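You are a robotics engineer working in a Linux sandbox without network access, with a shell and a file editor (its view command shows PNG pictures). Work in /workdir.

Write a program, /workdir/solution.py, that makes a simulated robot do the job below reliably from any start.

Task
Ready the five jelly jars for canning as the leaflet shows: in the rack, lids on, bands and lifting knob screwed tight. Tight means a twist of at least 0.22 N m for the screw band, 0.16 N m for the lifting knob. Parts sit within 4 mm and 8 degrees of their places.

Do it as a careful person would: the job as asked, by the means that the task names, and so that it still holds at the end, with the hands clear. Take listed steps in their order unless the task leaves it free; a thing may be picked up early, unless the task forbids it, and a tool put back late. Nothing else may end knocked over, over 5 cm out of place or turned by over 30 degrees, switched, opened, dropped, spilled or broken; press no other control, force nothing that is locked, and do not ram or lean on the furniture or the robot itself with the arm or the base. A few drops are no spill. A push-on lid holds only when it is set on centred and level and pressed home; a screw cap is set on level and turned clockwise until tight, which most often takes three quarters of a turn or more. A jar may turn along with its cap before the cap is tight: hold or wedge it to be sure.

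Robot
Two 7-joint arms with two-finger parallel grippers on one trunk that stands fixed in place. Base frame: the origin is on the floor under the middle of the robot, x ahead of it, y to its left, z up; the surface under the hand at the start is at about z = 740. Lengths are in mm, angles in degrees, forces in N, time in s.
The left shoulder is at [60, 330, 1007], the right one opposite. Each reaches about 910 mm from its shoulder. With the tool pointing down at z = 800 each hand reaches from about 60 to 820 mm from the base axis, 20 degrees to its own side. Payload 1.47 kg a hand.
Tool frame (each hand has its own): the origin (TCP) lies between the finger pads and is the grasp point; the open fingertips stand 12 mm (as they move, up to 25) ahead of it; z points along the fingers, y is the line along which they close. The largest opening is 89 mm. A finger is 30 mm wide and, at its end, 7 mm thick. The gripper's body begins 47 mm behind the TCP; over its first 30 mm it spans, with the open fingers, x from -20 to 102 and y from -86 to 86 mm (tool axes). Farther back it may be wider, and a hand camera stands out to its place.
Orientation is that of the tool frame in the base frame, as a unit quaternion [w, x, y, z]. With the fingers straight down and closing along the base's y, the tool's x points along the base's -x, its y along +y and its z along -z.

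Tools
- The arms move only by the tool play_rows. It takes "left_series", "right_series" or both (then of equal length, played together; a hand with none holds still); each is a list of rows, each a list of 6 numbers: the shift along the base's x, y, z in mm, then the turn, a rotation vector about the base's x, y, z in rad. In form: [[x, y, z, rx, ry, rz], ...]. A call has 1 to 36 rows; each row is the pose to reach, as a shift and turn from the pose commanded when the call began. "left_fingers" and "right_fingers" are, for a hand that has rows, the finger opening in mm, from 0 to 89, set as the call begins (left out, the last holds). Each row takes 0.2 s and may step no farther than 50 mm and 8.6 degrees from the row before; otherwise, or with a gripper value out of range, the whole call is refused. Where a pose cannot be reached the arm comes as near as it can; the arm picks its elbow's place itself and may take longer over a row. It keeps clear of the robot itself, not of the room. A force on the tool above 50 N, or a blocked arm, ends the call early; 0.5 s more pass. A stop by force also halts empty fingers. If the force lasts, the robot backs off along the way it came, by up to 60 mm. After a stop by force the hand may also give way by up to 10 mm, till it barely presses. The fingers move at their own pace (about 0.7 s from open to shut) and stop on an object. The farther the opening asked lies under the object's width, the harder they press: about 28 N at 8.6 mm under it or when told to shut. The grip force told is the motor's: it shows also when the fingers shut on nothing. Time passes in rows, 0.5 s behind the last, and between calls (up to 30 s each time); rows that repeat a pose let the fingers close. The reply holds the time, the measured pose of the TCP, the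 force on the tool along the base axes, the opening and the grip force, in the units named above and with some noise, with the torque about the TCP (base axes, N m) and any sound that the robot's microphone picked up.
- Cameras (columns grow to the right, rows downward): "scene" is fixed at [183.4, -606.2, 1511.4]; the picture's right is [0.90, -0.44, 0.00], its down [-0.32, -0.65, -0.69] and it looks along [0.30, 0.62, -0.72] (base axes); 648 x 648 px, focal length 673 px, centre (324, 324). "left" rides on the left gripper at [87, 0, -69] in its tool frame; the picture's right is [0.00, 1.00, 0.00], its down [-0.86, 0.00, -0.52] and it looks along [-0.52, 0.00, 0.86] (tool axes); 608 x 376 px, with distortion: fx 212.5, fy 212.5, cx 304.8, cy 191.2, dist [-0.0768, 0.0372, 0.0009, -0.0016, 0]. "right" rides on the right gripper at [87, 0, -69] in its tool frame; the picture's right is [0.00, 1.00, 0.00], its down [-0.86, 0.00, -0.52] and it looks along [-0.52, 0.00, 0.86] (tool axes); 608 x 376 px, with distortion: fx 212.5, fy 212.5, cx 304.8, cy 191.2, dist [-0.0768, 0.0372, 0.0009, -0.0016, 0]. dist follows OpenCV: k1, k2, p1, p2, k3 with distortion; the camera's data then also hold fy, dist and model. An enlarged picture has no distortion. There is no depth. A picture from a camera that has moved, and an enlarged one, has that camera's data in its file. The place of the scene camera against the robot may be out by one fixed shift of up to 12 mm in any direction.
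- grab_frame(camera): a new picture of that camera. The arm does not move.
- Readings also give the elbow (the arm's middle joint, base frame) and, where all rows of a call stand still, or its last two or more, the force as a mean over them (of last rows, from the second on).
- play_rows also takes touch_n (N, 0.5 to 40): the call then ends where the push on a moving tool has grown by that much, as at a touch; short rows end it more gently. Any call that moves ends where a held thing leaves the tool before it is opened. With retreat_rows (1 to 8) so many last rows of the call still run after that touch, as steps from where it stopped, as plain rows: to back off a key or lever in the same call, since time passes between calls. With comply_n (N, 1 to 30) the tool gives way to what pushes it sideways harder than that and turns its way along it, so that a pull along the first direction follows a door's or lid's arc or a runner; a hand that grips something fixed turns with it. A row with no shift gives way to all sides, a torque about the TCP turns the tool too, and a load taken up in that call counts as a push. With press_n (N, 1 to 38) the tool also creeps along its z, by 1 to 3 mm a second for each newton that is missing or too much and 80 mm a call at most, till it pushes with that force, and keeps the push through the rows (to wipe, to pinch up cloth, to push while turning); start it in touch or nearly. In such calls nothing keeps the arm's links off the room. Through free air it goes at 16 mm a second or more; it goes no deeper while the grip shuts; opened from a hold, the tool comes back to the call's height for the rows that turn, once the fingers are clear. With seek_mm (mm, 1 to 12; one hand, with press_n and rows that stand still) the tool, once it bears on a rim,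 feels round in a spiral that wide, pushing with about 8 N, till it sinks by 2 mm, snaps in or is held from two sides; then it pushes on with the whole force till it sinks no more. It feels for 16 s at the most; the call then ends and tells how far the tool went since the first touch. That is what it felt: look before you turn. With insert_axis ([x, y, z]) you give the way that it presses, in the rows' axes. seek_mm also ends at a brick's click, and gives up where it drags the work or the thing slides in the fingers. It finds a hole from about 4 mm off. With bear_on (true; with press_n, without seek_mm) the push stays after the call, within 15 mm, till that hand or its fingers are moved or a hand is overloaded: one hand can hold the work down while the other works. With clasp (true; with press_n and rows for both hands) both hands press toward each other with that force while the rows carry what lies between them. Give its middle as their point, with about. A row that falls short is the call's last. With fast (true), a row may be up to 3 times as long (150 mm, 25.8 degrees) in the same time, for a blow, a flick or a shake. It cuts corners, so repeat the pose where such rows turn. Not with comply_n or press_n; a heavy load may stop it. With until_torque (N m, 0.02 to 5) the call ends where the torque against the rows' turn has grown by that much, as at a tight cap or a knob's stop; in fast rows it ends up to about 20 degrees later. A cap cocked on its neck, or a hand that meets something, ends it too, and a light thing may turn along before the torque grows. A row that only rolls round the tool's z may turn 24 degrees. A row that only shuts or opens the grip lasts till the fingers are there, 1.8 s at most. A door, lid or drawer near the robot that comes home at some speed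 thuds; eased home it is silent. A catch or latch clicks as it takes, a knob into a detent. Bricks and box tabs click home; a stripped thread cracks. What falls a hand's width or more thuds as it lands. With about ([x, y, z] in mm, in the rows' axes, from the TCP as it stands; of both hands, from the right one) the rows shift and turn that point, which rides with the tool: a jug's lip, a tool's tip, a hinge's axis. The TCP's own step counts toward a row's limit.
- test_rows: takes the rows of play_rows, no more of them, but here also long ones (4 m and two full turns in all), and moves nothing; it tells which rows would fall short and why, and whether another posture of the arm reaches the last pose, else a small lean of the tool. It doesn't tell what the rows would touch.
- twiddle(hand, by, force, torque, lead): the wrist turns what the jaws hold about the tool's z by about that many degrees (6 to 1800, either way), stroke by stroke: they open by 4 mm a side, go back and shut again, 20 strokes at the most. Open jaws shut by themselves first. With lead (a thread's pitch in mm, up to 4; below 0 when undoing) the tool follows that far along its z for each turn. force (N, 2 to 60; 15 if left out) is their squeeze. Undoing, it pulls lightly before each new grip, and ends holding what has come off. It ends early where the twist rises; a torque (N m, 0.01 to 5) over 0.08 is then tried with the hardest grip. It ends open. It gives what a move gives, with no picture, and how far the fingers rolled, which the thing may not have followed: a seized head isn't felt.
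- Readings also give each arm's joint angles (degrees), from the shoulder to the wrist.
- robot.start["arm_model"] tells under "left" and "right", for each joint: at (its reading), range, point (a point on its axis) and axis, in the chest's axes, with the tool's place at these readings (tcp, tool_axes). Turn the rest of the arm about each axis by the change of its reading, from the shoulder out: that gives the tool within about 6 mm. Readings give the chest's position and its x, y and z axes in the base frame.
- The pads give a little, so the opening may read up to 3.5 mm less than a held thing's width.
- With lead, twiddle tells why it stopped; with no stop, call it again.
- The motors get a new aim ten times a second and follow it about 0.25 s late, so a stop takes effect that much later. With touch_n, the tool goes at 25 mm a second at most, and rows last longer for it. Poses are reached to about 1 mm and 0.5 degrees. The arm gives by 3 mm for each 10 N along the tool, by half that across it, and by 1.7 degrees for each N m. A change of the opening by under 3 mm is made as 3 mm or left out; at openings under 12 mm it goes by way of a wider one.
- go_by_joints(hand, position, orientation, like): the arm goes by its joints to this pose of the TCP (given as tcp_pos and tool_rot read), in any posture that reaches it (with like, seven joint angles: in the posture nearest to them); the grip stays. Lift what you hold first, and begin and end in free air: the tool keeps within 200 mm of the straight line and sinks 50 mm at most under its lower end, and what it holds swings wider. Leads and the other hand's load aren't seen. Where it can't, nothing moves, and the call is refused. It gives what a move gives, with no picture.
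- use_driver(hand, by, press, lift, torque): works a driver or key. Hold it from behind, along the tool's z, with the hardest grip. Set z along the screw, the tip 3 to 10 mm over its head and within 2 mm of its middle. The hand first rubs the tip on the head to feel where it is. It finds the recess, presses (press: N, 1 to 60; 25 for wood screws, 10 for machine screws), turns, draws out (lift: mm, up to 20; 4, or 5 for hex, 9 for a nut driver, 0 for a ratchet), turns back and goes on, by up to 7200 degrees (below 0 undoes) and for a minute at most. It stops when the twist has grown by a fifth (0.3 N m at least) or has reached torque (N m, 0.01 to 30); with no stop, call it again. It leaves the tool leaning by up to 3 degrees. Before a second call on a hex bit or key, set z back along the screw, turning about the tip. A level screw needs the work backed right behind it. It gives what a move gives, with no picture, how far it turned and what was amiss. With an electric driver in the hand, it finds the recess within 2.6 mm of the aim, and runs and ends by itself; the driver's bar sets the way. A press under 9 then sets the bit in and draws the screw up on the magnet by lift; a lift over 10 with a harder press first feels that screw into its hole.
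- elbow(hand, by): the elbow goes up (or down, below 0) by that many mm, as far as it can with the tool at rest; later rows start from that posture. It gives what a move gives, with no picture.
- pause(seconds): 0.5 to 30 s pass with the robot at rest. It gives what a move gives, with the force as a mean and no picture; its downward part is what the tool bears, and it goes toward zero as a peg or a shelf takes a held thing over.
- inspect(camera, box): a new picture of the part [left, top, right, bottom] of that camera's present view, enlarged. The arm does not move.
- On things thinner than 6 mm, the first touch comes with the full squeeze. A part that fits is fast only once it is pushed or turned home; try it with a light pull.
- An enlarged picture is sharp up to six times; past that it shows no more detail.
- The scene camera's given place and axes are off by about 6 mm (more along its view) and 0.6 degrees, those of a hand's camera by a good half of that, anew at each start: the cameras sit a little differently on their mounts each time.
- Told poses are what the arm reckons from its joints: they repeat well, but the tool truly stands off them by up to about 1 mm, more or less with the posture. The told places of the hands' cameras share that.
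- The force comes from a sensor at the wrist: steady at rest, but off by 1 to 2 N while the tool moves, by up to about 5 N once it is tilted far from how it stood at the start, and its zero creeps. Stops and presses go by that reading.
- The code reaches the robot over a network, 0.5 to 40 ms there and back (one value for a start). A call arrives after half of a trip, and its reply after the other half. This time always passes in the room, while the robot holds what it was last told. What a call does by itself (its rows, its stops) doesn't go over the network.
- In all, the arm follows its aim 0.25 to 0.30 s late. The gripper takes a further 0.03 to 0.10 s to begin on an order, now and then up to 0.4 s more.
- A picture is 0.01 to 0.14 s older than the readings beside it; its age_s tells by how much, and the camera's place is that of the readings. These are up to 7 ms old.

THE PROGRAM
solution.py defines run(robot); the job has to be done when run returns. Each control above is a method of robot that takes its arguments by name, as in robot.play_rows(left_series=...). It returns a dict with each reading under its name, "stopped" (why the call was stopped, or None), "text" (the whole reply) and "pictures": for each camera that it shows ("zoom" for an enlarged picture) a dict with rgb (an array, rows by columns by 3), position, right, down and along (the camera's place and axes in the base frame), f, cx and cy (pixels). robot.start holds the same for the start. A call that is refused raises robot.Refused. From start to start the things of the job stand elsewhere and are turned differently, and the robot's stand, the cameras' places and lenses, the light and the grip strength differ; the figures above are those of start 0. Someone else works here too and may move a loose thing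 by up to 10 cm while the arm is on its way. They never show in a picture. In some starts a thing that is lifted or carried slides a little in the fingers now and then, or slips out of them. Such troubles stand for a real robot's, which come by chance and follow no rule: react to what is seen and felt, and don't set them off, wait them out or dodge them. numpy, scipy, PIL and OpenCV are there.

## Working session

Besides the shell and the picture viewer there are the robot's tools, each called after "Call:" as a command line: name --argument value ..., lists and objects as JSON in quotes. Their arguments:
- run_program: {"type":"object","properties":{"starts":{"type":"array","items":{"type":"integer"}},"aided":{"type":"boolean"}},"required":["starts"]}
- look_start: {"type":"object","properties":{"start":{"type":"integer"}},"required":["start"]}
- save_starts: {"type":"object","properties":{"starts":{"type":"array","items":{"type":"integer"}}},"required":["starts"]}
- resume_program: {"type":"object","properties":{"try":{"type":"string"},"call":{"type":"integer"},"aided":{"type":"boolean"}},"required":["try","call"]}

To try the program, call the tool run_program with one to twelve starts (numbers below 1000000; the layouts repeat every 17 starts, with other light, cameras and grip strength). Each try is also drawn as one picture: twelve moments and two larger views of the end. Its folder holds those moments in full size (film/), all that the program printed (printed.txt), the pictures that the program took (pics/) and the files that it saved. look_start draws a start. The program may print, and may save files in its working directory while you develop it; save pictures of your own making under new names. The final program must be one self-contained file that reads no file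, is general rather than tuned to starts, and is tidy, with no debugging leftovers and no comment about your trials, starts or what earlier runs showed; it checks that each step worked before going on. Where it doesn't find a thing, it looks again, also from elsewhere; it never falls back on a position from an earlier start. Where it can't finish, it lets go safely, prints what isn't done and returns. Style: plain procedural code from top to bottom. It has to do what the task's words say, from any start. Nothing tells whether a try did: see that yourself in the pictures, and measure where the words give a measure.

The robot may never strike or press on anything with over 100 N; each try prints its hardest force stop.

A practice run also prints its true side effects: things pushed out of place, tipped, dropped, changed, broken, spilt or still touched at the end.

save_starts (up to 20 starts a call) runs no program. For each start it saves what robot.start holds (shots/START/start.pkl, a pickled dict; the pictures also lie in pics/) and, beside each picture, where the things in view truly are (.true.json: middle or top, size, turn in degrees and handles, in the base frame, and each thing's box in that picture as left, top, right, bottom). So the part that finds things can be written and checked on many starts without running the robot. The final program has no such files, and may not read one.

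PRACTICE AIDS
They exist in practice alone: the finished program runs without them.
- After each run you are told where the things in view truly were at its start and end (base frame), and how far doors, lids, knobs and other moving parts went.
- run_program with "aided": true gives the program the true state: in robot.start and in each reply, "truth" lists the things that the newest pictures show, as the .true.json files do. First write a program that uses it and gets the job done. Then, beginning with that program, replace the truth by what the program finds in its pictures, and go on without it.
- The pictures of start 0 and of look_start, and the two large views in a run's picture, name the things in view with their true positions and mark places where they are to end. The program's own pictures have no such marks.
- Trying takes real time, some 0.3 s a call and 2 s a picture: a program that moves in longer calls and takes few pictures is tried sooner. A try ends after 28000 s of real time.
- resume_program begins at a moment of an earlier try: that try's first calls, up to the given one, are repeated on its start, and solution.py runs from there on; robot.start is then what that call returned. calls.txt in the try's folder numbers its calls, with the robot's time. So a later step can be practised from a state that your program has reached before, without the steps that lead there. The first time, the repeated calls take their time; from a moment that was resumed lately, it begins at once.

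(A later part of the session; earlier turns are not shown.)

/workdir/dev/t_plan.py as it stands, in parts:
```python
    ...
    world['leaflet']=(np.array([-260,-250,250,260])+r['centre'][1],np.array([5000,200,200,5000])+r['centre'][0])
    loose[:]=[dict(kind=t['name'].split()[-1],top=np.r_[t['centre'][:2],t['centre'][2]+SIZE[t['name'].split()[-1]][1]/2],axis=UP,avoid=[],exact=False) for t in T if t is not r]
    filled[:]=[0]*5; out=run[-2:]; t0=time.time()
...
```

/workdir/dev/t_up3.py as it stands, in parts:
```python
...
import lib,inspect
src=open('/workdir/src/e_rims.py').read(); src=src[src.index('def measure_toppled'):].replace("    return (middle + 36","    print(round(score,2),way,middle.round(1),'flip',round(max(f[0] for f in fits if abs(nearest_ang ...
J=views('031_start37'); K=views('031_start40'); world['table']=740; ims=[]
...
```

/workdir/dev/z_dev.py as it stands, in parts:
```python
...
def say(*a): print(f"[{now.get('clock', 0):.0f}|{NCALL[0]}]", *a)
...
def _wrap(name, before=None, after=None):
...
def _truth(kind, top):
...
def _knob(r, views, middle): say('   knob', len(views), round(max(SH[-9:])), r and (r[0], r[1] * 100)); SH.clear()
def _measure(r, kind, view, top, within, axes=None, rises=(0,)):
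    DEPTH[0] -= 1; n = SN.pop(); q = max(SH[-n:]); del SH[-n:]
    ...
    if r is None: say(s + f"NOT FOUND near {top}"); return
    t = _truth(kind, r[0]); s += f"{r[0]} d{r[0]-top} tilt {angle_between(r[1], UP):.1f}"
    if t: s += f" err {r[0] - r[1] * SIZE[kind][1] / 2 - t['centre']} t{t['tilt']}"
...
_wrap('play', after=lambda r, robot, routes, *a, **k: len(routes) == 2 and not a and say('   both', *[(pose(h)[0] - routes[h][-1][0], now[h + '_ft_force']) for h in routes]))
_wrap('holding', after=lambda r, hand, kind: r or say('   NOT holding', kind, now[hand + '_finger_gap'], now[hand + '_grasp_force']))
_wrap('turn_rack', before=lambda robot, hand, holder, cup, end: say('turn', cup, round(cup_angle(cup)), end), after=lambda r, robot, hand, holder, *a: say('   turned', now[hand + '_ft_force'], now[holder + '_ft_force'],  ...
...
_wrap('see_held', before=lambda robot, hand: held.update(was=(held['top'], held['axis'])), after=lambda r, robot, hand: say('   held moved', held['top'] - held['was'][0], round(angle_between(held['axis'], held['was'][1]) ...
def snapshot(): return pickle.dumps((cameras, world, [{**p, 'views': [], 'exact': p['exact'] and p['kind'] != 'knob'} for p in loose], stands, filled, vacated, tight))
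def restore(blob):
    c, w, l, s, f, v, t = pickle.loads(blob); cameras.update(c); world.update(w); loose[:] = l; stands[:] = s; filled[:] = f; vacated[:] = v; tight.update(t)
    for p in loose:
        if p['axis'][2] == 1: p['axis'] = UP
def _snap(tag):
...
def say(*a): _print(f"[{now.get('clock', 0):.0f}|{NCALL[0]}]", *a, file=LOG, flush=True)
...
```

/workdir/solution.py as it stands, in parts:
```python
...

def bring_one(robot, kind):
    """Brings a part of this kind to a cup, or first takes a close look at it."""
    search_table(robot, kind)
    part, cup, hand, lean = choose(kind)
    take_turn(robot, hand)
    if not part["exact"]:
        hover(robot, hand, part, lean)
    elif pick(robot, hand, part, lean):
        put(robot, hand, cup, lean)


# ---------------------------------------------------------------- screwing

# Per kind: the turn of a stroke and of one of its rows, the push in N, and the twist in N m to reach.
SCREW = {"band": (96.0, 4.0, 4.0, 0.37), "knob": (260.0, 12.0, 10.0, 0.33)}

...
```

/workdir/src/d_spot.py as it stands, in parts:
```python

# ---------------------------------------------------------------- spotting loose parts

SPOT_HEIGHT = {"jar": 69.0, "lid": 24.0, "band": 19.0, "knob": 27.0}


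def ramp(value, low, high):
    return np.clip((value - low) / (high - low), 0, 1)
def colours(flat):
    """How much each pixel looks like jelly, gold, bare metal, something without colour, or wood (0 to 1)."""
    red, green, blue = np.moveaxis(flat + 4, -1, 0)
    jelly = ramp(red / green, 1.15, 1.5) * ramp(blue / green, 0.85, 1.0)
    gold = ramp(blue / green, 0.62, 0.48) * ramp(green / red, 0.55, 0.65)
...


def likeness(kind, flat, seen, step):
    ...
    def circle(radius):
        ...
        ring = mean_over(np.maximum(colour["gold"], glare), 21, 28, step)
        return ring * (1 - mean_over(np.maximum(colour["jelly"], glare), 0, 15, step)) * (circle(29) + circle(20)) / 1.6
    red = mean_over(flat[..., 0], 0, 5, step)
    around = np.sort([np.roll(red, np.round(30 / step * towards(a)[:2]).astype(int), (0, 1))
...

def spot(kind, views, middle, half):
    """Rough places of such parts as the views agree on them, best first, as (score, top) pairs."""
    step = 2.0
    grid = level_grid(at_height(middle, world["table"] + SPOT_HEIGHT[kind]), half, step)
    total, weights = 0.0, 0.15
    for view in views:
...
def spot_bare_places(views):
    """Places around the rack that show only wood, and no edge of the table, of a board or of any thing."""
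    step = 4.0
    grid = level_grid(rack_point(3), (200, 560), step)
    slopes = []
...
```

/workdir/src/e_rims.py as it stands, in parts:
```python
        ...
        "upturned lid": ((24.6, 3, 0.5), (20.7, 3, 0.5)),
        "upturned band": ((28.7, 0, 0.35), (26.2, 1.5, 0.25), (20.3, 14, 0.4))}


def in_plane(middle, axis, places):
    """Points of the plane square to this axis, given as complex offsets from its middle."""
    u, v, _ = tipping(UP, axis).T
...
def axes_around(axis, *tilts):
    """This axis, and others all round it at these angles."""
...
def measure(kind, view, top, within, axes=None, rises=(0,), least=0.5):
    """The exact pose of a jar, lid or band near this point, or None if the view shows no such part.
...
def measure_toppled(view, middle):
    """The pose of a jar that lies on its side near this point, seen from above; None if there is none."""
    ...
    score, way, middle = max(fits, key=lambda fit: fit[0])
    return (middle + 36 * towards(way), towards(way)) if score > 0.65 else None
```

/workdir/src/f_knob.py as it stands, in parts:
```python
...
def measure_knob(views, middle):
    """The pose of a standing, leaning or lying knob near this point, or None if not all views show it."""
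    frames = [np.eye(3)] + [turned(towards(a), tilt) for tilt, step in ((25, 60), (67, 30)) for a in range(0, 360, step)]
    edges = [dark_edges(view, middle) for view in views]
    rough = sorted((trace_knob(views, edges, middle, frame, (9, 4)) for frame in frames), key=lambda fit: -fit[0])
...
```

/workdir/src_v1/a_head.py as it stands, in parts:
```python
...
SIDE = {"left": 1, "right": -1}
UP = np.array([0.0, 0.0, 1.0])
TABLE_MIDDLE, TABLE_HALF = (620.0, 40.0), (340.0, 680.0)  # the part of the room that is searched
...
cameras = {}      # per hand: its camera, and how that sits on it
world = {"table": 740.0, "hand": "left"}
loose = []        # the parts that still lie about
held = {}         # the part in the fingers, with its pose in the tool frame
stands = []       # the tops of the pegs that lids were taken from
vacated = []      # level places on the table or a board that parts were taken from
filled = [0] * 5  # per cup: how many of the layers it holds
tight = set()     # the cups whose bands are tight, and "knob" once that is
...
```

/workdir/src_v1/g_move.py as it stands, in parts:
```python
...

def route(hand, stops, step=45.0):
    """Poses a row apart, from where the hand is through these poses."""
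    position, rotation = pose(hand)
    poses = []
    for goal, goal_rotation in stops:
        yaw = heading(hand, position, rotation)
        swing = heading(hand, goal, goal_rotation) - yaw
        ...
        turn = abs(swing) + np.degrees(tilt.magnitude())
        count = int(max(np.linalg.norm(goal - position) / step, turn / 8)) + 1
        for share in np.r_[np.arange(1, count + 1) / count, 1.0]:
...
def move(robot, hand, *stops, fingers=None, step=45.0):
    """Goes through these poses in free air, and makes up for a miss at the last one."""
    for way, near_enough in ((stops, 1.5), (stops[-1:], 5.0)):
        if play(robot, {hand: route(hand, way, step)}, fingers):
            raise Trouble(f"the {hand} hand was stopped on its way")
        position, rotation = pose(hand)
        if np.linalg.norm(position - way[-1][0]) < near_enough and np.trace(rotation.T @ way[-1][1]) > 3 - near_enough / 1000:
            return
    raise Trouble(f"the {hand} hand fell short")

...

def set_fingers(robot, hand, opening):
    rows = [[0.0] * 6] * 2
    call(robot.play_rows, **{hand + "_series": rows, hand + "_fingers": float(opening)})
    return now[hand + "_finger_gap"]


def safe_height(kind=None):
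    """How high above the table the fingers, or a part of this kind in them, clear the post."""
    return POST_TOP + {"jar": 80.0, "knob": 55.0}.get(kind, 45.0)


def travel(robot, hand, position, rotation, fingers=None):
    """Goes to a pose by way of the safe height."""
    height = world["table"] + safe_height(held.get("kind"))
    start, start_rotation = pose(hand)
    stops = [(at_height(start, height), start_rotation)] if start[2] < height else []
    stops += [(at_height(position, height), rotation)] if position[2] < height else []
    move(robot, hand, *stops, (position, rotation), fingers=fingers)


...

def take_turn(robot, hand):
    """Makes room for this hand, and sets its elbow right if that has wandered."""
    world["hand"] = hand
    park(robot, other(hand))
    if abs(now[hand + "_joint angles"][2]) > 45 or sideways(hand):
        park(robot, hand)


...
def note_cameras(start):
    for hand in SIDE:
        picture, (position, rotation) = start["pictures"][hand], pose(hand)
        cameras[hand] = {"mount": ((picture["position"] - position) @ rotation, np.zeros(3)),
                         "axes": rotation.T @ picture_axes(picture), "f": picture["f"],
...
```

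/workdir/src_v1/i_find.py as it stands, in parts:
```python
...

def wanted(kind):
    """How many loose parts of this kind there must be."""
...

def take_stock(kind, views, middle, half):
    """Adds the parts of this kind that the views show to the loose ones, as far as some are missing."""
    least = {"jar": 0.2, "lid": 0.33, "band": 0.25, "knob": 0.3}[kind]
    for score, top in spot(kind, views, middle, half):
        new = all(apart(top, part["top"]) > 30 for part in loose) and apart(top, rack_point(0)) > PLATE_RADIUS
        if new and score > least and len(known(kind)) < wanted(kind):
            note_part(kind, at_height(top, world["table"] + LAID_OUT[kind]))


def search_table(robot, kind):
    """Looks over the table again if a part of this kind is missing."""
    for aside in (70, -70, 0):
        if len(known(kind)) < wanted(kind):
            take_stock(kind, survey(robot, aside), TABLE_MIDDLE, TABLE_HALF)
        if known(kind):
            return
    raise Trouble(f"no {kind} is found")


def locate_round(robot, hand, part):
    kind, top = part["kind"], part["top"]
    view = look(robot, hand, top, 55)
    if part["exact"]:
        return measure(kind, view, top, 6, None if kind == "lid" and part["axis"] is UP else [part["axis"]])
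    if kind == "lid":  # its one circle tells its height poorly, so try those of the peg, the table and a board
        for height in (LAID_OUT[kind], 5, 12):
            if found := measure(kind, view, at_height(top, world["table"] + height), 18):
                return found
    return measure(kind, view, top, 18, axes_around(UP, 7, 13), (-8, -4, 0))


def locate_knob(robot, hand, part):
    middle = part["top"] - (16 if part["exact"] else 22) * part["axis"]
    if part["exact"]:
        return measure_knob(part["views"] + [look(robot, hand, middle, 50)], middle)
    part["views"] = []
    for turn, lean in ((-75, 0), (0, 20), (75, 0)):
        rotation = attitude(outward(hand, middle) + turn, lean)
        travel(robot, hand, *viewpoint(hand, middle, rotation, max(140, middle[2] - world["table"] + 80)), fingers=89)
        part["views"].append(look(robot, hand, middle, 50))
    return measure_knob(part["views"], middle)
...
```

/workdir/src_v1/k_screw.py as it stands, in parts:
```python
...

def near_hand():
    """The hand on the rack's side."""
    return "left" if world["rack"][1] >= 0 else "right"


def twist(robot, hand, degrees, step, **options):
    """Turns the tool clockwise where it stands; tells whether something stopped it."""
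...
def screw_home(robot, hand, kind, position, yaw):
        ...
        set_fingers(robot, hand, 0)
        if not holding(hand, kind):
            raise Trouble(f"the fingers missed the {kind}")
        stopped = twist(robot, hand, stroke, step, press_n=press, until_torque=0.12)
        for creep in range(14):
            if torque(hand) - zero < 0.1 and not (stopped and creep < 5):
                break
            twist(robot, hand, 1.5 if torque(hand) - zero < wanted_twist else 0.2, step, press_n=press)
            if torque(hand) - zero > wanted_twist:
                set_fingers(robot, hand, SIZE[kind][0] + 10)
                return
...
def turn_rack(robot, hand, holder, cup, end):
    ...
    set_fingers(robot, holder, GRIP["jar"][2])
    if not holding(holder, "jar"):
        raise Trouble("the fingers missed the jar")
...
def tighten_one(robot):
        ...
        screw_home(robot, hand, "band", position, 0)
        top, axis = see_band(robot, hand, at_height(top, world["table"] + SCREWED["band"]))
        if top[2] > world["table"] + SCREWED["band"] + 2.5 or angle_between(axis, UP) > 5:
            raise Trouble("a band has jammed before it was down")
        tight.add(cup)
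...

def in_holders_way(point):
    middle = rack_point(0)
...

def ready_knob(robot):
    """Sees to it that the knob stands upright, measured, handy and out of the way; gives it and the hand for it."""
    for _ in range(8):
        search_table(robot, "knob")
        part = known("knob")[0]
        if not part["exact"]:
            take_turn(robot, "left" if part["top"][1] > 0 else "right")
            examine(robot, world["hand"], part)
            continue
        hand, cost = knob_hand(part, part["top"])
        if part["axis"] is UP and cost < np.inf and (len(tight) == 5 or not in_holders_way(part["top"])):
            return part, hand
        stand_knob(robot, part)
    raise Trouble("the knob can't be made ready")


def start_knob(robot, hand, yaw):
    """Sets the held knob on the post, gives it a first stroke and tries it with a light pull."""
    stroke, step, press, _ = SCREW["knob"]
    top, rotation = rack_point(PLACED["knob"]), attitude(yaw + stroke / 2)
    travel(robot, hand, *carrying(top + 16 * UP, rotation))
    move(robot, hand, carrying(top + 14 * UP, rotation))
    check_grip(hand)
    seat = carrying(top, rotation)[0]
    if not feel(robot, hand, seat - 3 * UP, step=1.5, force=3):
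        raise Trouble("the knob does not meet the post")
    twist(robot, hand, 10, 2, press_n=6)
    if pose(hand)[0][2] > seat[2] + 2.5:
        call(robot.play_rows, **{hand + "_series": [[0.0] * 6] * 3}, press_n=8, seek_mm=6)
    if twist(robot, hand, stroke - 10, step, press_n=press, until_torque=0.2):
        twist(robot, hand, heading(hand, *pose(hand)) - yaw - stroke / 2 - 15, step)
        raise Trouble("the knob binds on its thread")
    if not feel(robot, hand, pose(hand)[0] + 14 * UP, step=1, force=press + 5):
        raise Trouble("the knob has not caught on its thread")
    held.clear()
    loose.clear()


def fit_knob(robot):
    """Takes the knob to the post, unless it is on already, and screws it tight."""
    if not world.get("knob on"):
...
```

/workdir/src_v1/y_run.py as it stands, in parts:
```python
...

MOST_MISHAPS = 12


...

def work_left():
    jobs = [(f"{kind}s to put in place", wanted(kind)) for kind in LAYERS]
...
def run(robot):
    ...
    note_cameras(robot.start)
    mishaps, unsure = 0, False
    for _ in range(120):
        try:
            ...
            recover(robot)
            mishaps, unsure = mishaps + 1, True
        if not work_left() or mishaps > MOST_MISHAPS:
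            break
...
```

```bash
cd /workdir; python - <<'E'
def edit(path, *pairs):
    s=open(path).read()
    for a,b in pairs:
        assert s.count(a)==1, (path,a,s.count(a))
        s=s.replace(a,b)
    open(path,'w').write(s)

edit('src/a_head.py',
('''world = {"table": 740.0, "hand": "left"}
''','''world = {"table": 740.0, "hand": "left", "knob on": False}
'''),
('''vacated = []      # level places on the table or a board that parts were taken from
''','''vain_looks = []   # the places where a close look found no part, each with the tool's turn
'''))

edit('src/d_spot.py',
('''SPOT_HEIGHT = {"jar": 69.0, "lid": 24.0, "band": 19.0, "knob": 27.0}


''',''),
('''def spot(kind, views, middle, half):
    """Rough places of such parts as the views agree on them, best first, as (score, top) pairs."""
    step = 2.0
    grid = level_grid(at_height(middle, world["table"] + SPOT_HEIGHT[kind]), half, step)
''','''def spot(kind, views, middle, half, height):
    """Rough places at this height where the views agree on such a part, best first, as (score, top) pairs."""
    step = 2.0
    grid = level_grid(at_height(middle, world["table"] + height), half, step)
'''),
('''rack_point(3), (200, 560), step)''','''rack_point(3), (160, 560), step)'''),
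('''        return ring * (1 - mean_over(np.maximum(colour["jelly"], glare), 0, 15, step)) * (circle(29) + circle(20)) / 1.6
''','''        hole = 1 - mean_over(np.maximum(colour["jelly"], glare), 0, 15, step)
        return ring * hole * (circle(29) + circle(20)) / 1.6
'''),
('''# ---------------------------------------------------------------- spotting loose parts

''','''# ---------------------------------------------------------------- spotting loose parts

'''))

edit('src/e_rims.py',
('''"upturned band": ((28.7, 0, 0.35), (26.2, 1.5, 0.25), (20.3, 14, 0.4))}
''','''"upturned band": ((28.7, 0, 0.35), (26.2, 1.5, 0.25), (20.3, 14, 0.4))}

# The share of its circles that must be found to be sure of a part whose tilt and height are not known.
SURE = {"jar": 0.72, "lid": 0.55, "band": 0.72, "upturned lid": 0.7, "upturned band": 0.62}
'''),
('''    red, green, blue = np.moveaxis(flat + 4, -1, 0)
    body''','''    red, green, blue = np.moveaxis(flat + 4, -1, 0)
    body'''),
('''    return (middle + 36 * towards(way), towards(way)) if score > 0.65 else None
''','''    reversed_score = max(fit[0] for fit in fits if abs(nearest_angle(fit[1] - way, 0)) > 90)
    return (middle + 36 * towards(way), towards(way)) if score > max(0.6, reversed_score + 0.17) else None
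'''))

edit('src/f_knob.py',
('''    frames = [np.eye(3)] + [turned(towards(a), tilt) for tilt, step in ((25, 60), (67, 30)) for a in range(0, 360, step)]
''','''    frames = [turned(towards(a), tilt) for tilt, step in ((0, 360), (25, 60), (67, 30)) for a in range(0, 360, step)]
'''))

edit('src/g_move.py',
('''def route(hand, stops, step=45.0):
    """Poses a row apart, from where the hand is through these poses."""
    position, rotation = pose(hand)
    poses = []
    for goal, goal_rotation in stops:
''','''def safe_height(kind=None):
    """How high above the table the fingers, or a part of this kind in them, clear the post."""
    return POST_TOP + {"jar": 80.0, "knob": 55.0}.get(kind, 45.0)


def route(hand, stops, step=45.0):
    """Poses a row apart from where the hand is through these poses: slow with a load, slower down among things."""
    position, rotation = pose(hand)
    poses = []
    for goal, goal_rotation in stops:
        sinking = goal[2] < min(position[2], world["table"] + safe_height(held.get("kind"))) - 2
        pace = min(step, 12.0 if sinking else 25.0 if held else step)
'''),
('''np.linalg.norm(goal - position) / step, turn / 8''','''np.linalg.norm(goal - position) / pace, turn / 8'''),
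('''def safe_height(kind=None):
    """How high above the table the fingers, or a part of this kind in them, clear the post."""
    return POST_TOP + {"jar": 80.0, "knob": 55.0}.get(kind, 45.0)


def travel''','''def travel'''),
('''    for way, near_enough in ((stops, 1.5), (stops[-1:], 5.0)):
        if play(robot, {hand: route(hand, way, step)}, fingers):
            raise Trouble(f"the {hand} hand was stopped on its way")
        position, rotation = pose(hand)
        if np.linalg.norm(position - way[-1][0]) < near_enough and np.trace(rotation.T @ way[-1][1]) > 3 - near_enough / 1000:
            return
''','''    goal, goal_rotation = stops[-1]
    for way, leeway in ((stops, 1.5), (stops[-1:], 5.0)):
        if play(robot, {hand: route(hand, way, step)}, fingers):
            raise Trouble(f"the {hand} hand was stopped on its way")
        position, rotation = pose(hand)
        if np.linalg.norm(position - goal) < leeway and np.trace(rotation.T @ goal_rotation) > 3 - leeway / 1000:
            return
'''),
('''def set_fingers(robot, hand, opening):
    rows = [[0.0] * 6] * 2
    call(robot.play_rows, **{hand + "_series": rows, hand + "_fingers": float(opening)})
''','''def set_fingers(robot, hand, opening, **options):
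    rows = [[0.0] * 6] * 2
    call(robot.play_rows, **{hand + "_series": rows, hand + "_fingers": float(opening)}, **options)
'''),
('''def take_turn(robot, hand):
    """Makes room for this hand, and sets its elbow right if that has wandered."""
    world["hand"] = hand
    park(robot, other(hand))
    if abs(now[hand + "_joint angles"][2]) > 45 or sideways(hand):
        park(robot, hand)
''','''def park_both(robot):
    for hand in sorted(SIDE, key=sideways):
        park(robot, hand)


def take_turn(robot, hand):
    """Makes room for this hand, and sets its elbow right if that has wandered."""
    world["hand"] = hand
    if abs(now[hand + "_joint angles"][2]) > 45 or any(map(sideways, SIDE)):
        park_both(robot)
    park(robot, other(hand))


def near_hand():
    """The hand on the rack's side."""
    return "left" if world["rack"][1] >= 0 else "right"
'''))
E
cat > src/h_plan.py <<'E'


# ---------------------------------------------------------------- the loose parts

def note_part(kind, top, axis=UP, exact=False, avoid=()):
    """Its shape tells whether a lid or band is upturned; avoid lists the tool turns that were tried on it."""
    loose.append({"kind": kind, "shape": kind, "top": top, "axis": axis, "exact": exact, "avoid": list(avoid)})


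def forget(part):
    loose[:] = [each for each in loose if each is not part]


def known(kind):
    return [part for part in loose if part["kind"] == kind]


def wanted(kind):
    """How many loose parts of this kind there must be."""
    return 1 if kind == "knob" else sum(layers <= LAYERS.index(kind) for layers in filled)


def middle_of(part):
    return part["top"] - part["axis"] * SIZE[part["kind"]][1] / 2


def level(part):
    return part["axis"][2] == 1


def toppled(part):
    return part["axis"][2] < 0.7


def upturned(part):
    return part["shape"] != part["kind"]


def lies_flat(kind, top):
    """Whether this is a lid on the table or a board, where it offers only its thin rim."""
    return kind == "lid" and top[2] < world["table"] + 21


def cup_under(part):
    """The cup that a badly seated part lies in or on, or None."""
    return next((cup for cup in range(5) if apart(part["top"], rack_point(0, cup)) < 30), None)


# ---------------------------------------------------------------- choosing grips

# Per kind: how far behind the fingertips the part is held, how far below its top, and the gap that closes on it.
GRIP = {"jar": (8.0, 30.0, 40.0), "lid": (5.0, 2.5, 42.0), "band": (4.0, 8.5, 45.0), "knob": (9.0, 12.0, 0.0)}
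WAYS = list(itertools.product(SIDE, (0, 8, 15, 22, 30)))  # a hand, and its lean against the part's axis


def opening_for(kind):
    return SIZE[kind][0] + 13


@functools.cache
def gripper_points(opening):
    """Points that fill the gripper, in the tool frame, as it closes from this opening."""
    inner, tip = opening / 2, finger_reach(opening - 13)
    linkage = np.interp(opening, [0, 55, 89], [62, 76, 86])
    blocks = [(-15, 15, inner, inner + 8, tip - 8, tip), (-15, 15, inner, inner + 15, tip - 41, tip - 8),
              (-14, 14, inner + 8, (inner + 15 + linkage) / 2, -40, -26), (-14, 14, inner + 8, linkage, -70, -44),
              (-21, 28, 0, 50, -80, -49), (-37, 37, 0, 45, -250, -130), (-57, -34, 0, 25, -120, -85),
              (30, 75, 0, 13, -105, -80), (75, 108, 0, 13, -100, -68)]
    points = np.concatenate([np.stack(np.meshgrid(*[np.linspace(low, high, int((high - low) / 11) + 2)
                                                    for low, high in np.reshape(block, (3, 2))]), -1).reshape(-1, 3)
                             for block in blocks])
    return np.concatenate([points, points * [1, -1, 1]])


def obstacles(skip_part=None, skip_cup=None, at_least=0):
    """All that stands on the table, as upright cylinders (x, y, top, radius); cups count with at_least layers."""
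    things = [(*rack_point(PLATE), PLATE_RADIUS), (*rack_point(POST_TOP), 5.0)]
    things += [(*top, 19.0) for top in stands]
    for cup in range(5):
        things.append((*rack_point(CUP_TOP, cup), 32.5))
        layers = max(filled[cup], at_least)
        if layers and cup != skip_cup:
            things.append((*rack_point(PLACED[LAYERS[layers - 1]], cup), 29.0))
    for part in loose:
        if part is not skip_part:
            width, height = SIZE[part["kind"]]
            slant = np.hypot(*part["axis"][:2])
            top = at_height(middle_of(part), part["top"][2] + slant * width / 2)
            things.append((*top, width / 2 + slant * min(height / 2, 8) + 2))
    return np.array(things)


def clearance(points, things):
    """How far these points keep from the cylinders and from the leaflet, which leans back from its foot."""
    low = points[points[:, 2] < world["table"] + POST_TOP + 20]
    near = things[np.hypot(*(things[:, :2] - points[0, :2]).T) < 280 + things[:, 3]]
    beside = np.hypot(low[:, None, 0] - near[:, 0], low[:, None, 1] - near[:, 1]) - near[:, 3]
    gaps = np.hypot(np.maximum(beside, 0), np.maximum(low[:, None, 2] - near[:, 2], 0))
    leaflet = np.interp(points[:, 1], *world["leaflet"]) + 0.45 * (points[:, 2] - world["table"]) - points[:, 0]
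    return min(gaps.min(initial=30.0), leaflet.min())


def stance(hand, kind, top, axis, lean, things, avoid=()):
    """The best tool pose for holding a part at this pose with this lean, as (cost, position, rotation)."""
    width, height = SIZE[kind]
    inset, depth, _ = GRIP[kind]
    slant, aside = np.hypot(*axis[:2]), 0.0
    floor = max(world["table"], top[2] - height * axis[2] - slant * width / 2)
    if lies_flat(kind, top):
        depth, aside = height - inset - 10 * abs(towards(lean)[1]), min(lean, 10)
        floor = world["table"] - 10
    elif kind == "lid":
        floor -= 12
    elif kind == "band":
        depth = min(depth, height - 2.5 - inset * towards(lean)[0] - 15 * abs(towards(lean)[1]))
    above = world["table"] + safe_height(kind)
    points = gripper_points(opening_for(kind))
    best = (np.inf, None, None)
    for yaw in (bearing(axis) if slant > 0.5 else outward(hand, top)) + np.array(sorted(range(-180, 180, 15), key=abs)):
        rotation = tipping(UP, axis) @ attitude(yaw, lean)
        position = top - depth * axis + rotation @ [aside, 0, inset - finger_reach(width)]
        spare = min(spare_reach(hand, at_height(position, z), rotation) for z in (position[2], above))
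        turn = heading(hand, position, rotation) - outward(hand, position)
        cost = (turn / 100) ** 2 + (angle_between(-rotation[:, 2], UP) / 14) ** 2 + max(0, 20 - spare) / 15
        if spare < 0 or abs(turn) > 125 or cost >= best[0]:
            continue
        placed = position + points @ rotation.T
        lift = max(0.0, floor + 1.5 - placed[:, 2].min())
        room = clearance(placed + lift * UP, things)
        cost += 0.5 * lift + (max(0, 14 - room) / 4) ** 2 + 5 * sum(np.trace(rotation.T @ r) > 2.8 for r in avoid)
        if room > 2 and lift < 7.5 and cost < best[0]:
            best = (cost, position + lift * UP, rotation)
    return best


def pick_stance(hand, part, lean):
    things = obstacles(part, cup_under(part))
    return stance(hand, part["kind"], part["top"], part["axis"], lean, things, part["avoid"])


def put_costs(kind):
    """The cups that are ready for this kind of part, and the cost of reaching each in each of the ways."""
    layer = LAYERS.index(kind)
    cups = [cup for cup in range(5) if filled[cup] == layer]
    return cups, np.array([[stance(hand, kind, rack_point(PLACED[kind], cup), UP, lean,
                                   obstacles(None, cup, layer + 1))[0] for hand, lean in WAYS] for cup in cups])


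def choose(kind):
    """Which part goes to which cup next, by which hand and with which lean; None if no part can go as it lies."""
    parts = [part for part in known(kind) if not toppled(part) and not upturned(part)]
    parts = [part for part in parts if cup_under(part) is not None] or parts
    if not parts:
        return None
    picks = np.array([[pick_stance(hand, part, lean)[0] for hand, lean in WAYS] for part in parts])
    cups, puts = put_costs(kind)
    totals = np.minimum(picks[:, None] + puts[None], 1000.0)
    pairs = [(p, c, totals[p, c].argmin()) for p, c in zip(*linear_sum_assignment(totals.min(-1)))]
    pairs = [pair for pair in pairs if totals[pair] < 1000]
    if not pairs:
        return None
    p, c, way = max(pairs, key=lambda pair: (parts[pair[0]]["exact"], WAYS[pair[2]][0] == world["hand"], -totals[pair]))
    return parts[p], cups[c], *WAYS[way]
E
python - <<'E'
s=open('/workdir/src/i_find.py').read()
s=s.replace('''    for hand in SIDE:
        park(robot, hand)
    views = []''','''    park_both(robot)
    views = []''')
s=s[:s.index('def wanted(kind)')]+'''def take_stock(kind, views, middle, half):
    """Adds the parts of this kind that the views show, laid out or fallen, as far as some are missing."""
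    least, heights = {"jar": (0.2, (69, 45)), "lid": (0.3, (24, 6)), "band": (0.25, (19, 12)),
                      "knob": (0.3, (27, 17))}[kind]
    for height in heights:
        if len(known(kind)) == wanted(kind):
            return
        for score, top in spot(kind, views, middle, half, height):
            tried = [rotation for place, rotation in vain_looks if apart(place, top) < 25]
            new = all(apart(top, middle_of(part)) > 30 for part in loose) and apart(top, rack_point(0)) > PLATE_RADIUS
            if new and score > least and len(tried) < 3 and len(known(kind)) < wanted(kind):
                note_part(kind, at_height(top, world["table"] + LAID_OUT[kind]), avoid=tried)


def search_table(robot, kind):
    """Looks over the table again if a part of this kind is missing."""
    for aside in (70, -70, 0):
        if len(known(kind)) < wanted(kind):
            take_stock(kind, survey(robot, aside), TABLE_MIDDLE, TABLE_HALF)
        if known(kind):
            return
    raise Trouble(f"no {kind} is found")


# The ways that a round part may lie: its shape from above, the tilts to try, and the heights of its top.
LIES = {"jar": [("jar", (7, 13), (71, 75, 79))],
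        "lid": [("upturned lid", (8, 16), (6, 12)), ("lid", (), (26,)), ("lid", (8, 16), (6, 12, 26))],
        "band": [("band", (7, 13), (14, 18, 22)), ("upturned band", (7, 13), (14, 18, 22))]}


def locate_round(robot, hand, part):
    """The pose of a jar, lid or band near where it was last seen, or None; notes which way up it lies."""
    kind, top = part["kind"], part["top"]
    view = look(robot, hand, top, 55)
    if part["exact"]:
        if kind == "lid" and level(part) and not lies_flat(kind, top):
            return measure(kind, view, top, 6)
        return measure(part["shape"], view, top, 6, [part["axis"]], (0, -4, 4))
    for shape, tilts, heights in LIES[kind]:
        rises = world["table"] + np.array(heights) - top[2]
        if found := measure(shape, view, top, 18, tilts and axes_around(UP, *tilts), rises, SURE[shape]):
            part["shape"] = shape
            return found
    if kind == "jar":
        middle = at_height(middle_of(part), world["table"] + 31)
        travel(robot, hand, *viewpoint(hand, middle, attitude(outward(hand, middle), 25), 190, 25))
        return measure_toppled(look(robot, hand, middle, 90), middle)
    return None


def locate_knob(robot, hand, part):
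    """The pose of the knob near where it was last seen, from three sides, or None."""
    middle = part["top"] - (16 if part["exact"] else 22) * part["axis"]
    if part["exact"]:
        return measure_knob(part["views"] + [look(robot, hand, middle, 50)], middle)
    part["views"] = []
    height = max(140, middle[2] - world["table"] + 80)
    for turn, lean in ((-75, 0), (0, 20), (75, 0)):
        travel(robot, hand, *viewpoint(hand, middle, attitude(outward(hand, middle) + turn, lean), height), fingers=89)
        part["views"].append(look(robot, hand, middle, 50))
    return measure_knob(part["views"], middle)


def examine(robot, hand, part):
    """Measures a loose part. If it has gone, looks for it round about."""
    rotation = pose(hand)[1]
    found = (locate_knob if part["kind"] == "knob" else locate_round)(robot, hand, part)
    if found:
        about_level = angle_between(found[1], UP) < (7 if part["kind"] == "knob" else 3)
        part.update(top=found[0], axis=UP if about_level else found[1], exact=True)
        return True
    forget(part)
    middle, views = middle_of(part), []
    vain_looks.append((middle, rotation))
    for turn in (-30, 30):
        travel(robot, hand, *viewpoint(hand, middle, attitude(outward(hand, middle) + turn, 20), 230, 20))
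        views.append(look(robot, hand))
    take_stock(part["kind"], views, middle, (170, 170))
    return False


def look_over(robot, part):
    """Measures a loose part with the hand on its side."""
    hand = "left" if part["top"][1] > 0 else "right"
    take_turn(robot, hand)
    rotation = attitude(outward(hand, part["top"]) + 35 * (len(part["avoid"]) % 3 - 1), 15)
    travel(robot, hand, *viewpoint(hand, part["top"], rotation, safe_height()), fingers=89)
    examine(robot, hand, part)
'''
open('/workdir/src/i_find.py','w').write(s)
E
cat > src/j_carry.py <<'E'


# ---------------------------------------------------------------- picking and placing

def gripped(hand, kind):
    """Whether the fingers have closed on something as wide as this kind of part."""
    return abs(now[hand + "_finger_gap"] - SIZE[kind][0] + 1) < 3.5


def holding(hand):
    return bool(held) and now[hand + "_finger_gap"] > GRIP[held["kind"]][2] + 2.5


def check_grip(hand):
    if not holding(hand):
        raise Trouble(f"the {held['kind']} has slipped out")


def note_held(hand, top, axis):
    """Notes how a part with this pose sits in the fingers, which centre it between them."""
    position, rotation = pose(hand)
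    held.update(top=(top - position) @ rotation * [1, 0, 1], axis=unit(axis @ rotation * [1, 0, 1]))


def hover(robot, hand, part, lean):
    """Measures a part from a hand's width above it."""
    _, position, rotation = pick_stance(hand, part, lean)
    travel(robot, hand, position + 80 * UP, rotation, fingers=89)
    examine(robot, hand, part)


def close_in(robot, hand, part, position, way_out):
    """Feels its way to the grip point and closes the fingers on the part."""
    kind, rotation = part["kind"], pose(hand)[1]
    if lies_flat(kind, part["top"]):
        if not feel(robot, hand, position - 12 * way_out, step=2, force=3):
            raise Trouble(f"the fingers did not come down beside the {kind}")
        set_fingers(robot, hand, GRIP[kind][2], press_n=3)
        part["top"] = part["top"] + pose(hand)[0] - position
    else:
        if feel(robot, hand, position, step=4, force=5):
            if np.linalg.norm(pose(hand)[0] - position) > 4:
                raise Trouble(f"the fingers met something beside the {kind}")
            move(robot, hand, (pose(hand)[0] + 3 * way_out, rotation))
        set_fingers(robot, hand, GRIP[kind][2])
    if not gripped(hand, kind):
        raise Trouble(f"the fingers missed the {kind}")


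def pick(robot, hand, part, lean):
    """Takes a measured part and lifts it, unless a last look shows that it has been moved."""
    kind = part["kind"]
    _, position, rotation = pick_stance(hand, part, lean)
    part["avoid"].append(rotation)
    before, way_out = part["top"], part["axis"] if part["axis"][2] > 0.9 else UP
    height = GRIP[kind][1] + (14 if part["axis"][2] > 0.9 else 28)
    above = position + (height + 8) * way_out
    if apart(pose(hand)[0], position) < 40:
        move(robot, hand, (above + 30 * UP, rotation), (above, rotation), fingers=89)
    else:
        travel(robot, hand, above, rotation, fingers=89)
    if not (kind == "jar" and toppled(part)):  # a toppled jar can be measured only from high above
        if not examine(robot, hand, part) or np.linalg.norm(part["top"] - before) > 10:
            return False
    position = position + part["top"] - before
    move(robot, hand, (position + height * way_out, rotation), fingers=opening_for(kind))
    part["exact"] = False
    close_in(robot, hand, part, position, way_out)
    forget(part)
    held.update(kind=kind, part=part, home=(part["top"], part["axis"], rotation))
    note_held(hand, part["top"], part["axis"])
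    if kind == "lid" and not lies_flat(kind, part["top"]) and cup_under(part) is None:
        stands.append(part["top"] - SIZE[kind][1] * UP)
    move(robot, hand, (pose(hand)[0] + 20 * UP, rotation), step=10)
    return True


def see_held(robot, hand):
    """Measures how the part sits in the fingers, where it may have slid or swivelled."""
    check_grip(hand)
    shape, (position, rotation) = held["part"]["shape"], pose(hand)
    top, axis = position + rotation @ held["top"], rotation @ held["axis"]
    view = look(robot, hand, top, 45)
    axes = [turned(rotation[:, 1], tilt) @ axis for tilt in (0, -6, 6, -12, 12, -18, 18)]
    rises = range(-28, 5, 4) if shape == "jar" else range(-9, 4, 3)
    found = shape == "lid" and measure(shape, view, top, 12) or measure(shape, view, top, 12, axes, rises)
    if found:
        held.update(top=(found[0] - position) @ rotation, axis=found[1] @ rotation)


def carrying(top, rotation, axis=UP):
    """The tool pose, turned much like this, that holds the part with this top and axis."""
    rotation = tipping(rotation @ held["axis"], axis) @ rotation
    return top - rotation @ held["top"], rotation


def find_place(robot, hand, cup, lean):
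    """Where the held part's top is to go, seen from close by, and the tool's turn for putting it there."""
    kind, layer = held["kind"], filled[cup]
    for turn in (0, 30, -30):
        place = rack_point(PLACED[kind], cup)
        rotation = stance(hand, kind, place, UP, lean, obstacles(None, cup))[2]
        if rotation is None:
            raise Trouble("the cup is out of reach")
        if layer == 0:
            travel(robot, hand, *viewpoint(hand, rack_point(PLATE), rotation, safe_height(kind), 10))
            if sight_rack(robot, hand) and apart(rack_point(0, cup), place) < 10:
                return rack_point(PLACED[kind], cup), rotation
        else:
            below = rack_point(PLACED[LAYERS[layer - 1]], cup)
            travel(robot, hand, *viewpoint(hand, below, turned(UP, turn) @ rotation, safe_height(kind), 19))
            if found := measure(LAYERS[layer - 1], look(robot, hand, below, 50), below, 6):
                return at_height(found[0], place[2]), rotation
        check_grip(hand)
        find_rack(robot, hand)
    raise Trouble(f"the place for the {kind} can't be seen")


def let_go(robot, hand):
    set_fingers(robot, hand, opening_for(held["kind"]))
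    held.clear()
    position, rotation = pose(hand)
    move(robot, hand, (position + 35 * UP, rotation), step=12)


def set_down(robot, hand, top, axis, rotation):
    """Lowers the held part till it rests with about this top and axis, where it counts as loose again."""
    travel(robot, hand, *carrying(top + 30 * UP, rotation, axis))
    feel(robot, hand, carrying(top - 14 * UP, rotation, axis)[0])
    check_grip(hand)
    loose.append({**held["part"], "top": top, "axis": axis, "exact": False})
    let_go(robot, hand)


def check_cup(robot, hand, cup, layer, place, rotation):
    """Notes whether a cup holds this layer at this place. A part that sits badly counts as loose again."""
    kind = LAYERS[layer]
    filled[cup], askew = layer, []
    for turn in (0, 40):
        travel(robot, hand, *viewpoint(hand, place, turned(UP, turn) @ rotation, safe_height(), 36), fingers=89)
        view = look(robot, hand, place, 55)
        for search in ((5,), (15, axes_around(UP, 7, 14), (0, 5, 10, 22), SURE[kind])):
            found = measure(kind, view, place, *search)
            if found and np.linalg.norm((found[0] - place) * [1, 1, 0.7]) < 2.5 and angle_between(found[1], UP) < 5:
                filled[cup] = layer + 1
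                return
        askew.append(found)
    if all(askew) and np.linalg.norm(askew[0][0] - askew[1][0]) < 4:
        note_part(kind, *askew[0], exact=True)


def put(robot, hand, cup, lean):
    """Sets the held part in its cup, or on what is in it."""
    kind = held["kind"]
    gap, leeway = {"jar": (28.0, 3.5), "lid": (11.0, 7.0), "band": (14.0, 4.0)}[kind]
    for _ in range(3):
        place, rotation = find_place(robot, hand, cup, lean)
        see_held(robot, hand)
        travel(robot, hand, *carrying(place + (gap + 12) * UP, rotation))
        see_held(robot, hand)
        for _ in range(2):
            move(robot, hand, carrying(place + gap * UP, rotation))
        seat = carrying(place, rotation)[0]
        feel(robot, hand, seat - 4 * UP, step=2.5 if kind == "jar" else 1.5, force=5)
        check_grip(hand)
        if pose(hand)[0][2] < seat[2] + leeway:
            let_go(robot, hand)
            return check_cup(robot, hand, cup, filled[cup], place, rotation)
    raise Trouble(f"the {kind} does not go into its place")


def review_rack(robot, hand, layer):
    """Sees anew where the rack stands and which of its cups hold this layer."""
    take_turn(robot, hand)
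    find_rack(robot, hand)
    loose[:] = [part for part in loose if cup_under(part) is None]
    for cup in range(5):
        place = rack_point(PLACED[LAYERS[layer]], cup)
        check_cup(robot, hand, cup, layer, place, attitude(outward(hand, place), 15))


def recover(robot):
    """After a mishap: sets a held part back where it was, lets go, and takes the hands away."""
    first = world["hand"]
    if holding(first):
        with contextlib.suppress(Trouble):
            set_down(robot, first, *held["home"])
    if holding(first):
        feel(robot, first, at_height(pose(first)[0], world["table"]), step=4)
    held.clear()
    for hand in (first, other(first)):
        if now[hand + "_finger_gap"] < 62:
            set_fingers(robot, hand, 68)
        with contextlib.suppress(Trouble):
            park(robot, hand)
E
cat > src/k_right.py <<'E'


# ---------------------------------------------------------------- setting fallen and awkward parts right

def in_holders_way(point):
    """Whether a thing here is in the way of the hand that holds the jars from the front."""
    middle = rack_point(0)
    return point[0] < middle[0] - 70 and abs(point[1] - middle[1]) < 165


def knob_hand(part, top):
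    """The hand that can best take a knob that stands here with an upright tool and screw it on, and the cost."""
    post = rack_point(safe_height("knob"))
    hands = [hand for hand in SIDE if hand == near_hand() or spare_reach(hand, post, attitude(0)) > -5]
    return min(((hand, stance(hand, "knob", top, UP, 0, obstacles(part))[0]) for hand in hands), key=lambda way: way[1])


def onward_cost(part, top, axis, puts):
    """How awkward it would be to take the part on from this pose; puts are the costs of the ways to a cup."""
    kind, things = part["kind"], obstacles(part)
    if kind == "knob":
        return np.inf if in_holders_way(top - [30, 0, 0]) else knob_hand(part, top)[1]
    if axis[2] < 1:
        return 100 + min(stance(hand, kind, top, axis, 65, things)[0] for hand in SIDE)
    return min(stance(hand, kind, top, UP, lean, things)[0] + cost for (hand, lean), cost in zip(WAYS, puts))


def plan_setting_right(part, places):
    """The hand and lean to take a part with, and its top, its axis and the tool's turn at one of these places.

    A toppled jar that can't be stood up from where it lies is laid down nearer by.
    """
    kind, things = part["kind"], obstacles(part)
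    width, height = SIZE[kind]
    puts = None if kind == "knob" else put_costs(kind)[1].min(0)
    if kind == "jar" and toppled(part):
        ways = [(lean, UP) for lean in (-45, 55, 65, 75)] + [(lean, part["axis"]) for lean in (90, 105, 120)]
    else:
        ways = [(lean, UP) for lean in (0, 15, 33, -33)]
    best = (np.inf,)
    for hand, (lean, axis) in itertools.product(SIDE, ways):
        pick_cost = pick_stance(hand, part, lean)[0]
        setter, setter_lean = (other(hand), 0) if upturned(part) else (hand, lean)
        for place in places:
            top = at_height(place, world["table"] + 7 + (height if axis[2] == 1 else width) / 2) + axis * height / 2
            cost = pick_cost + apart(top, part["top"]) / 200
            if cost < best[0]:
                put_cost, _, rotation = stance(setter, kind, top, axis, setter_lean, things)
                if cost + put_cost < best[0]:
                    way = (cost + put_cost + onward_cost(part, top, axis, puts), hand, lean, (top, axis, rotation))
                    best = min(best, way, key=lambda way: way[0])
    if best[0] == np.inf:
        raise Trouble(f"the {kind} can't be brought to a handy place")
    return best[1:]


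def turn_over(robot, giver, home):
    """Passes the held lid or band to the other hand, which takes it from its far side and has it right way up."""
    taker, kind, side = other(giver), held["kind"], SIDE[near_hand()]
    (width, height), (inset, depth, closed) = SIZE[kind], GRIP[kind]
    meeting = np.minimum(rack_point(210) - [0, 170 * side, 0], [650, np.inf, np.inf])
    backs = {hand: np.array([0.0, SIDE[hand], 0.0]) for hand in SIDE}
    facing = {hand: turned([1, 0, 0], -90 * SIDE[hand]) @ attitude(-45 * side) for hand in SIDE}
    apart_poses = {hand: (meeting + 110 * backs[hand] + 70 * UP, facing[hand]) for hand in SIDE}
    rise(robot, giver, 230)
    for hand in (giver, taker):
        go_by_joints(robot, hand, *apart_poses[hand], [-20, 34, 26, 105, 85, 77, -45])
    move(robot, giver, carrying(meeting, facing[giver], backs[giver]))
    see_held(robot, giver)
    position, rotation = pose(giver)
    top, axis = position + rotation @ (held["top"] - height * held["axis"]), -rotation @ held["axis"]
    position, rotation = top + (finger_reach(width) - inset - depth) * axis, tipping(backs[taker], axis) @ facing[taker]
    move(robot, taker, (position + 60 * axis, rotation), (position + 25 * axis, rotation), fingers=opening_for(kind))
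    if not feel(robot, taker, position, step=3):
        set_fingers(robot, taker, closed)
    if gripped(taker, kind):
        world["hand"] = taker
        held["part"]["shape"], held["home"] = kind, home
        note_held(taker, top, axis)
    keeper, free = world["hand"], other(world["hand"])
    set_fingers(robot, free, opening_for(kind))
    move(robot, free, (pose(free)[0] + 60 * backs[free], pose(free)[1]), apart_poses[free], step=15)
    move(robot, keeper, apart_poses[keeper])
    park(robot, free)
    park(robot, keeper)
    if keeper == giver:
        raise Trouble(f"the {taker} hand missed the {kind}")


def set_right(robot, part):
    """Brings a part that can't be used as it lies to a bare, handy place, or first takes a close look at it."""
    if not part["exact"]:
        return look_over(robot, part)
    places = [place for place in spot_bare_places(survey(robot)) if apart(place, rack_point(0)) > PLATE_RADIUS + 50]
    hand, lean, home = plan_setting_right(part, places[::len(places) // 100 + 1])
    take_turn(robot, hand)
    if pick(robot, hand, part, lean):
        if upturned(part):
            turn_over(robot, hand, home)
        set_down(robot, world["hand"], *home)
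        park(robot, world["hand"])
E
git mv 2>/dev/null; mv src/k_screw.py src/l_screw.py
python - <<'E'
def edit(path, *pairs):
    s=open(path).read()
    for a,b in pairs:
        assert s.count(a)==1, (path,a,s.count(a))
        s=s.replace(a,b)
    open(path,'w').write(s)
p='/workdir/src/l_screw.py'
edit(p,
('''def near_hand():
    """The hand on the rack's side."""
    return "left" if world["rack"][1] >= 0 else "right"


''',''),
('''        if not holding(hand, kind):
            raise Trouble(f"the fingers missed the {kind}")
        stopped = twist(robot, hand, stroke, step, press_n=press, until_torque=0.12)
        for creep in range(14):
            if torque(hand) - zero < 0.1 and not (stopped and creep < 5):
                break
            twist(robot, hand, 1.5 if torque(hand) - zero < wanted_twist else 0.2, step, press_n=press)
            if torque(hand) - zero > wanted_twist:
''','''        if not gripped(hand, kind):
            raise Trouble(f"the fingers missed the {kind}")
        stopped = twist(robot, hand, stroke, step, press_n=press, until_torque=0.12)
        twists = [torque(hand) - zero]
        for creep in range(18):  # far enough for fingers that slide on a corner to come to lie on a flat
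            if max(twists) < 0.1 and not (stopped and creep < 5):
                break
            twist(robot, hand, 1.5 if twists[-1] < wanted_twist else 0.2, step, press_n=press)
            twists.append(torque(hand) - zero)
            if twists[-1] > wanted_twist:
'''),
('''    if not holding(holder, "jar"):''','''    if not gripped(holder, "jar"):'''),
('''        top, axis = see_band(robot, hand, at_height(top, world["table"] + SCREWED["band"]))
        if top[2] > world["table"] + SCREWED["band"] + 2.5 or angle_between(axis, UP) > 5:
''','''        after, axis = see_band(robot, hand, at_height(top, world["table"] + SCREWED["band"]))
        if after[2] > max(world["table"] + SCREWED["band"] + 2.5, top[2] - 3.5) or angle_between(axis, UP) > 5:
'''))
s=open(p).read()
s=s[:s.index('def in_holders_way')]+'''def ready_knob(robot):
    """Sees to it that the knob stands upright, measured, handy and out of the way; gives it and the hand for it."""
    for _ in range(10):
        search_table(robot, "knob")
        part = known("knob")[0]
        if part["exact"] and level(part) and (len(tight) == 5 or not in_holders_way(part["top"])):
            hand, cost = knob_hand(part, part["top"])
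            if cost < np.inf:
                return part, hand
        set_right(robot, part)
    raise Trouble("the knob can't be made ready")


def start_knob(robot, hand, yaw):
    """Sets the held knob on the post and gives it a first stroke."""
    stroke, step, press, _ = SCREW["knob"]
    top, rotation = rack_point(PLACED["knob"]), attitude(yaw + stroke / 2)
    travel(robot, hand, *carrying(top + 16 * UP, rotation))
    move(robot, hand, carrying(top + 14 * UP, rotation))
    seat = carrying(top, rotation)[0]
    touched = feel(robot, hand, seat - 3 * UP, step=1.5, force=3)
    check_grip(hand)
    if not touched:
        raise Trouble("the knob does not meet the post")
    held.clear()
    world["knob on"] = True
    twist(robot, hand, 10, 2, press_n=6)
    if pose(hand)[0][2] > seat[2] + 2.5:
        call(robot.play_rows, **{hand + "_series": [[0.0] * 6] * 3}, press_n=8, seek_mm=6)
    if twist(robot, hand, stroke - 10, step, press_n=press, until_torque=0.2):
        twist(robot, hand, heading(hand, *pose(hand)) - yaw - stroke / 2 - 15, step)
        raise Trouble("the knob binds on its thread")


def see_knob_on_post(robot, hand):
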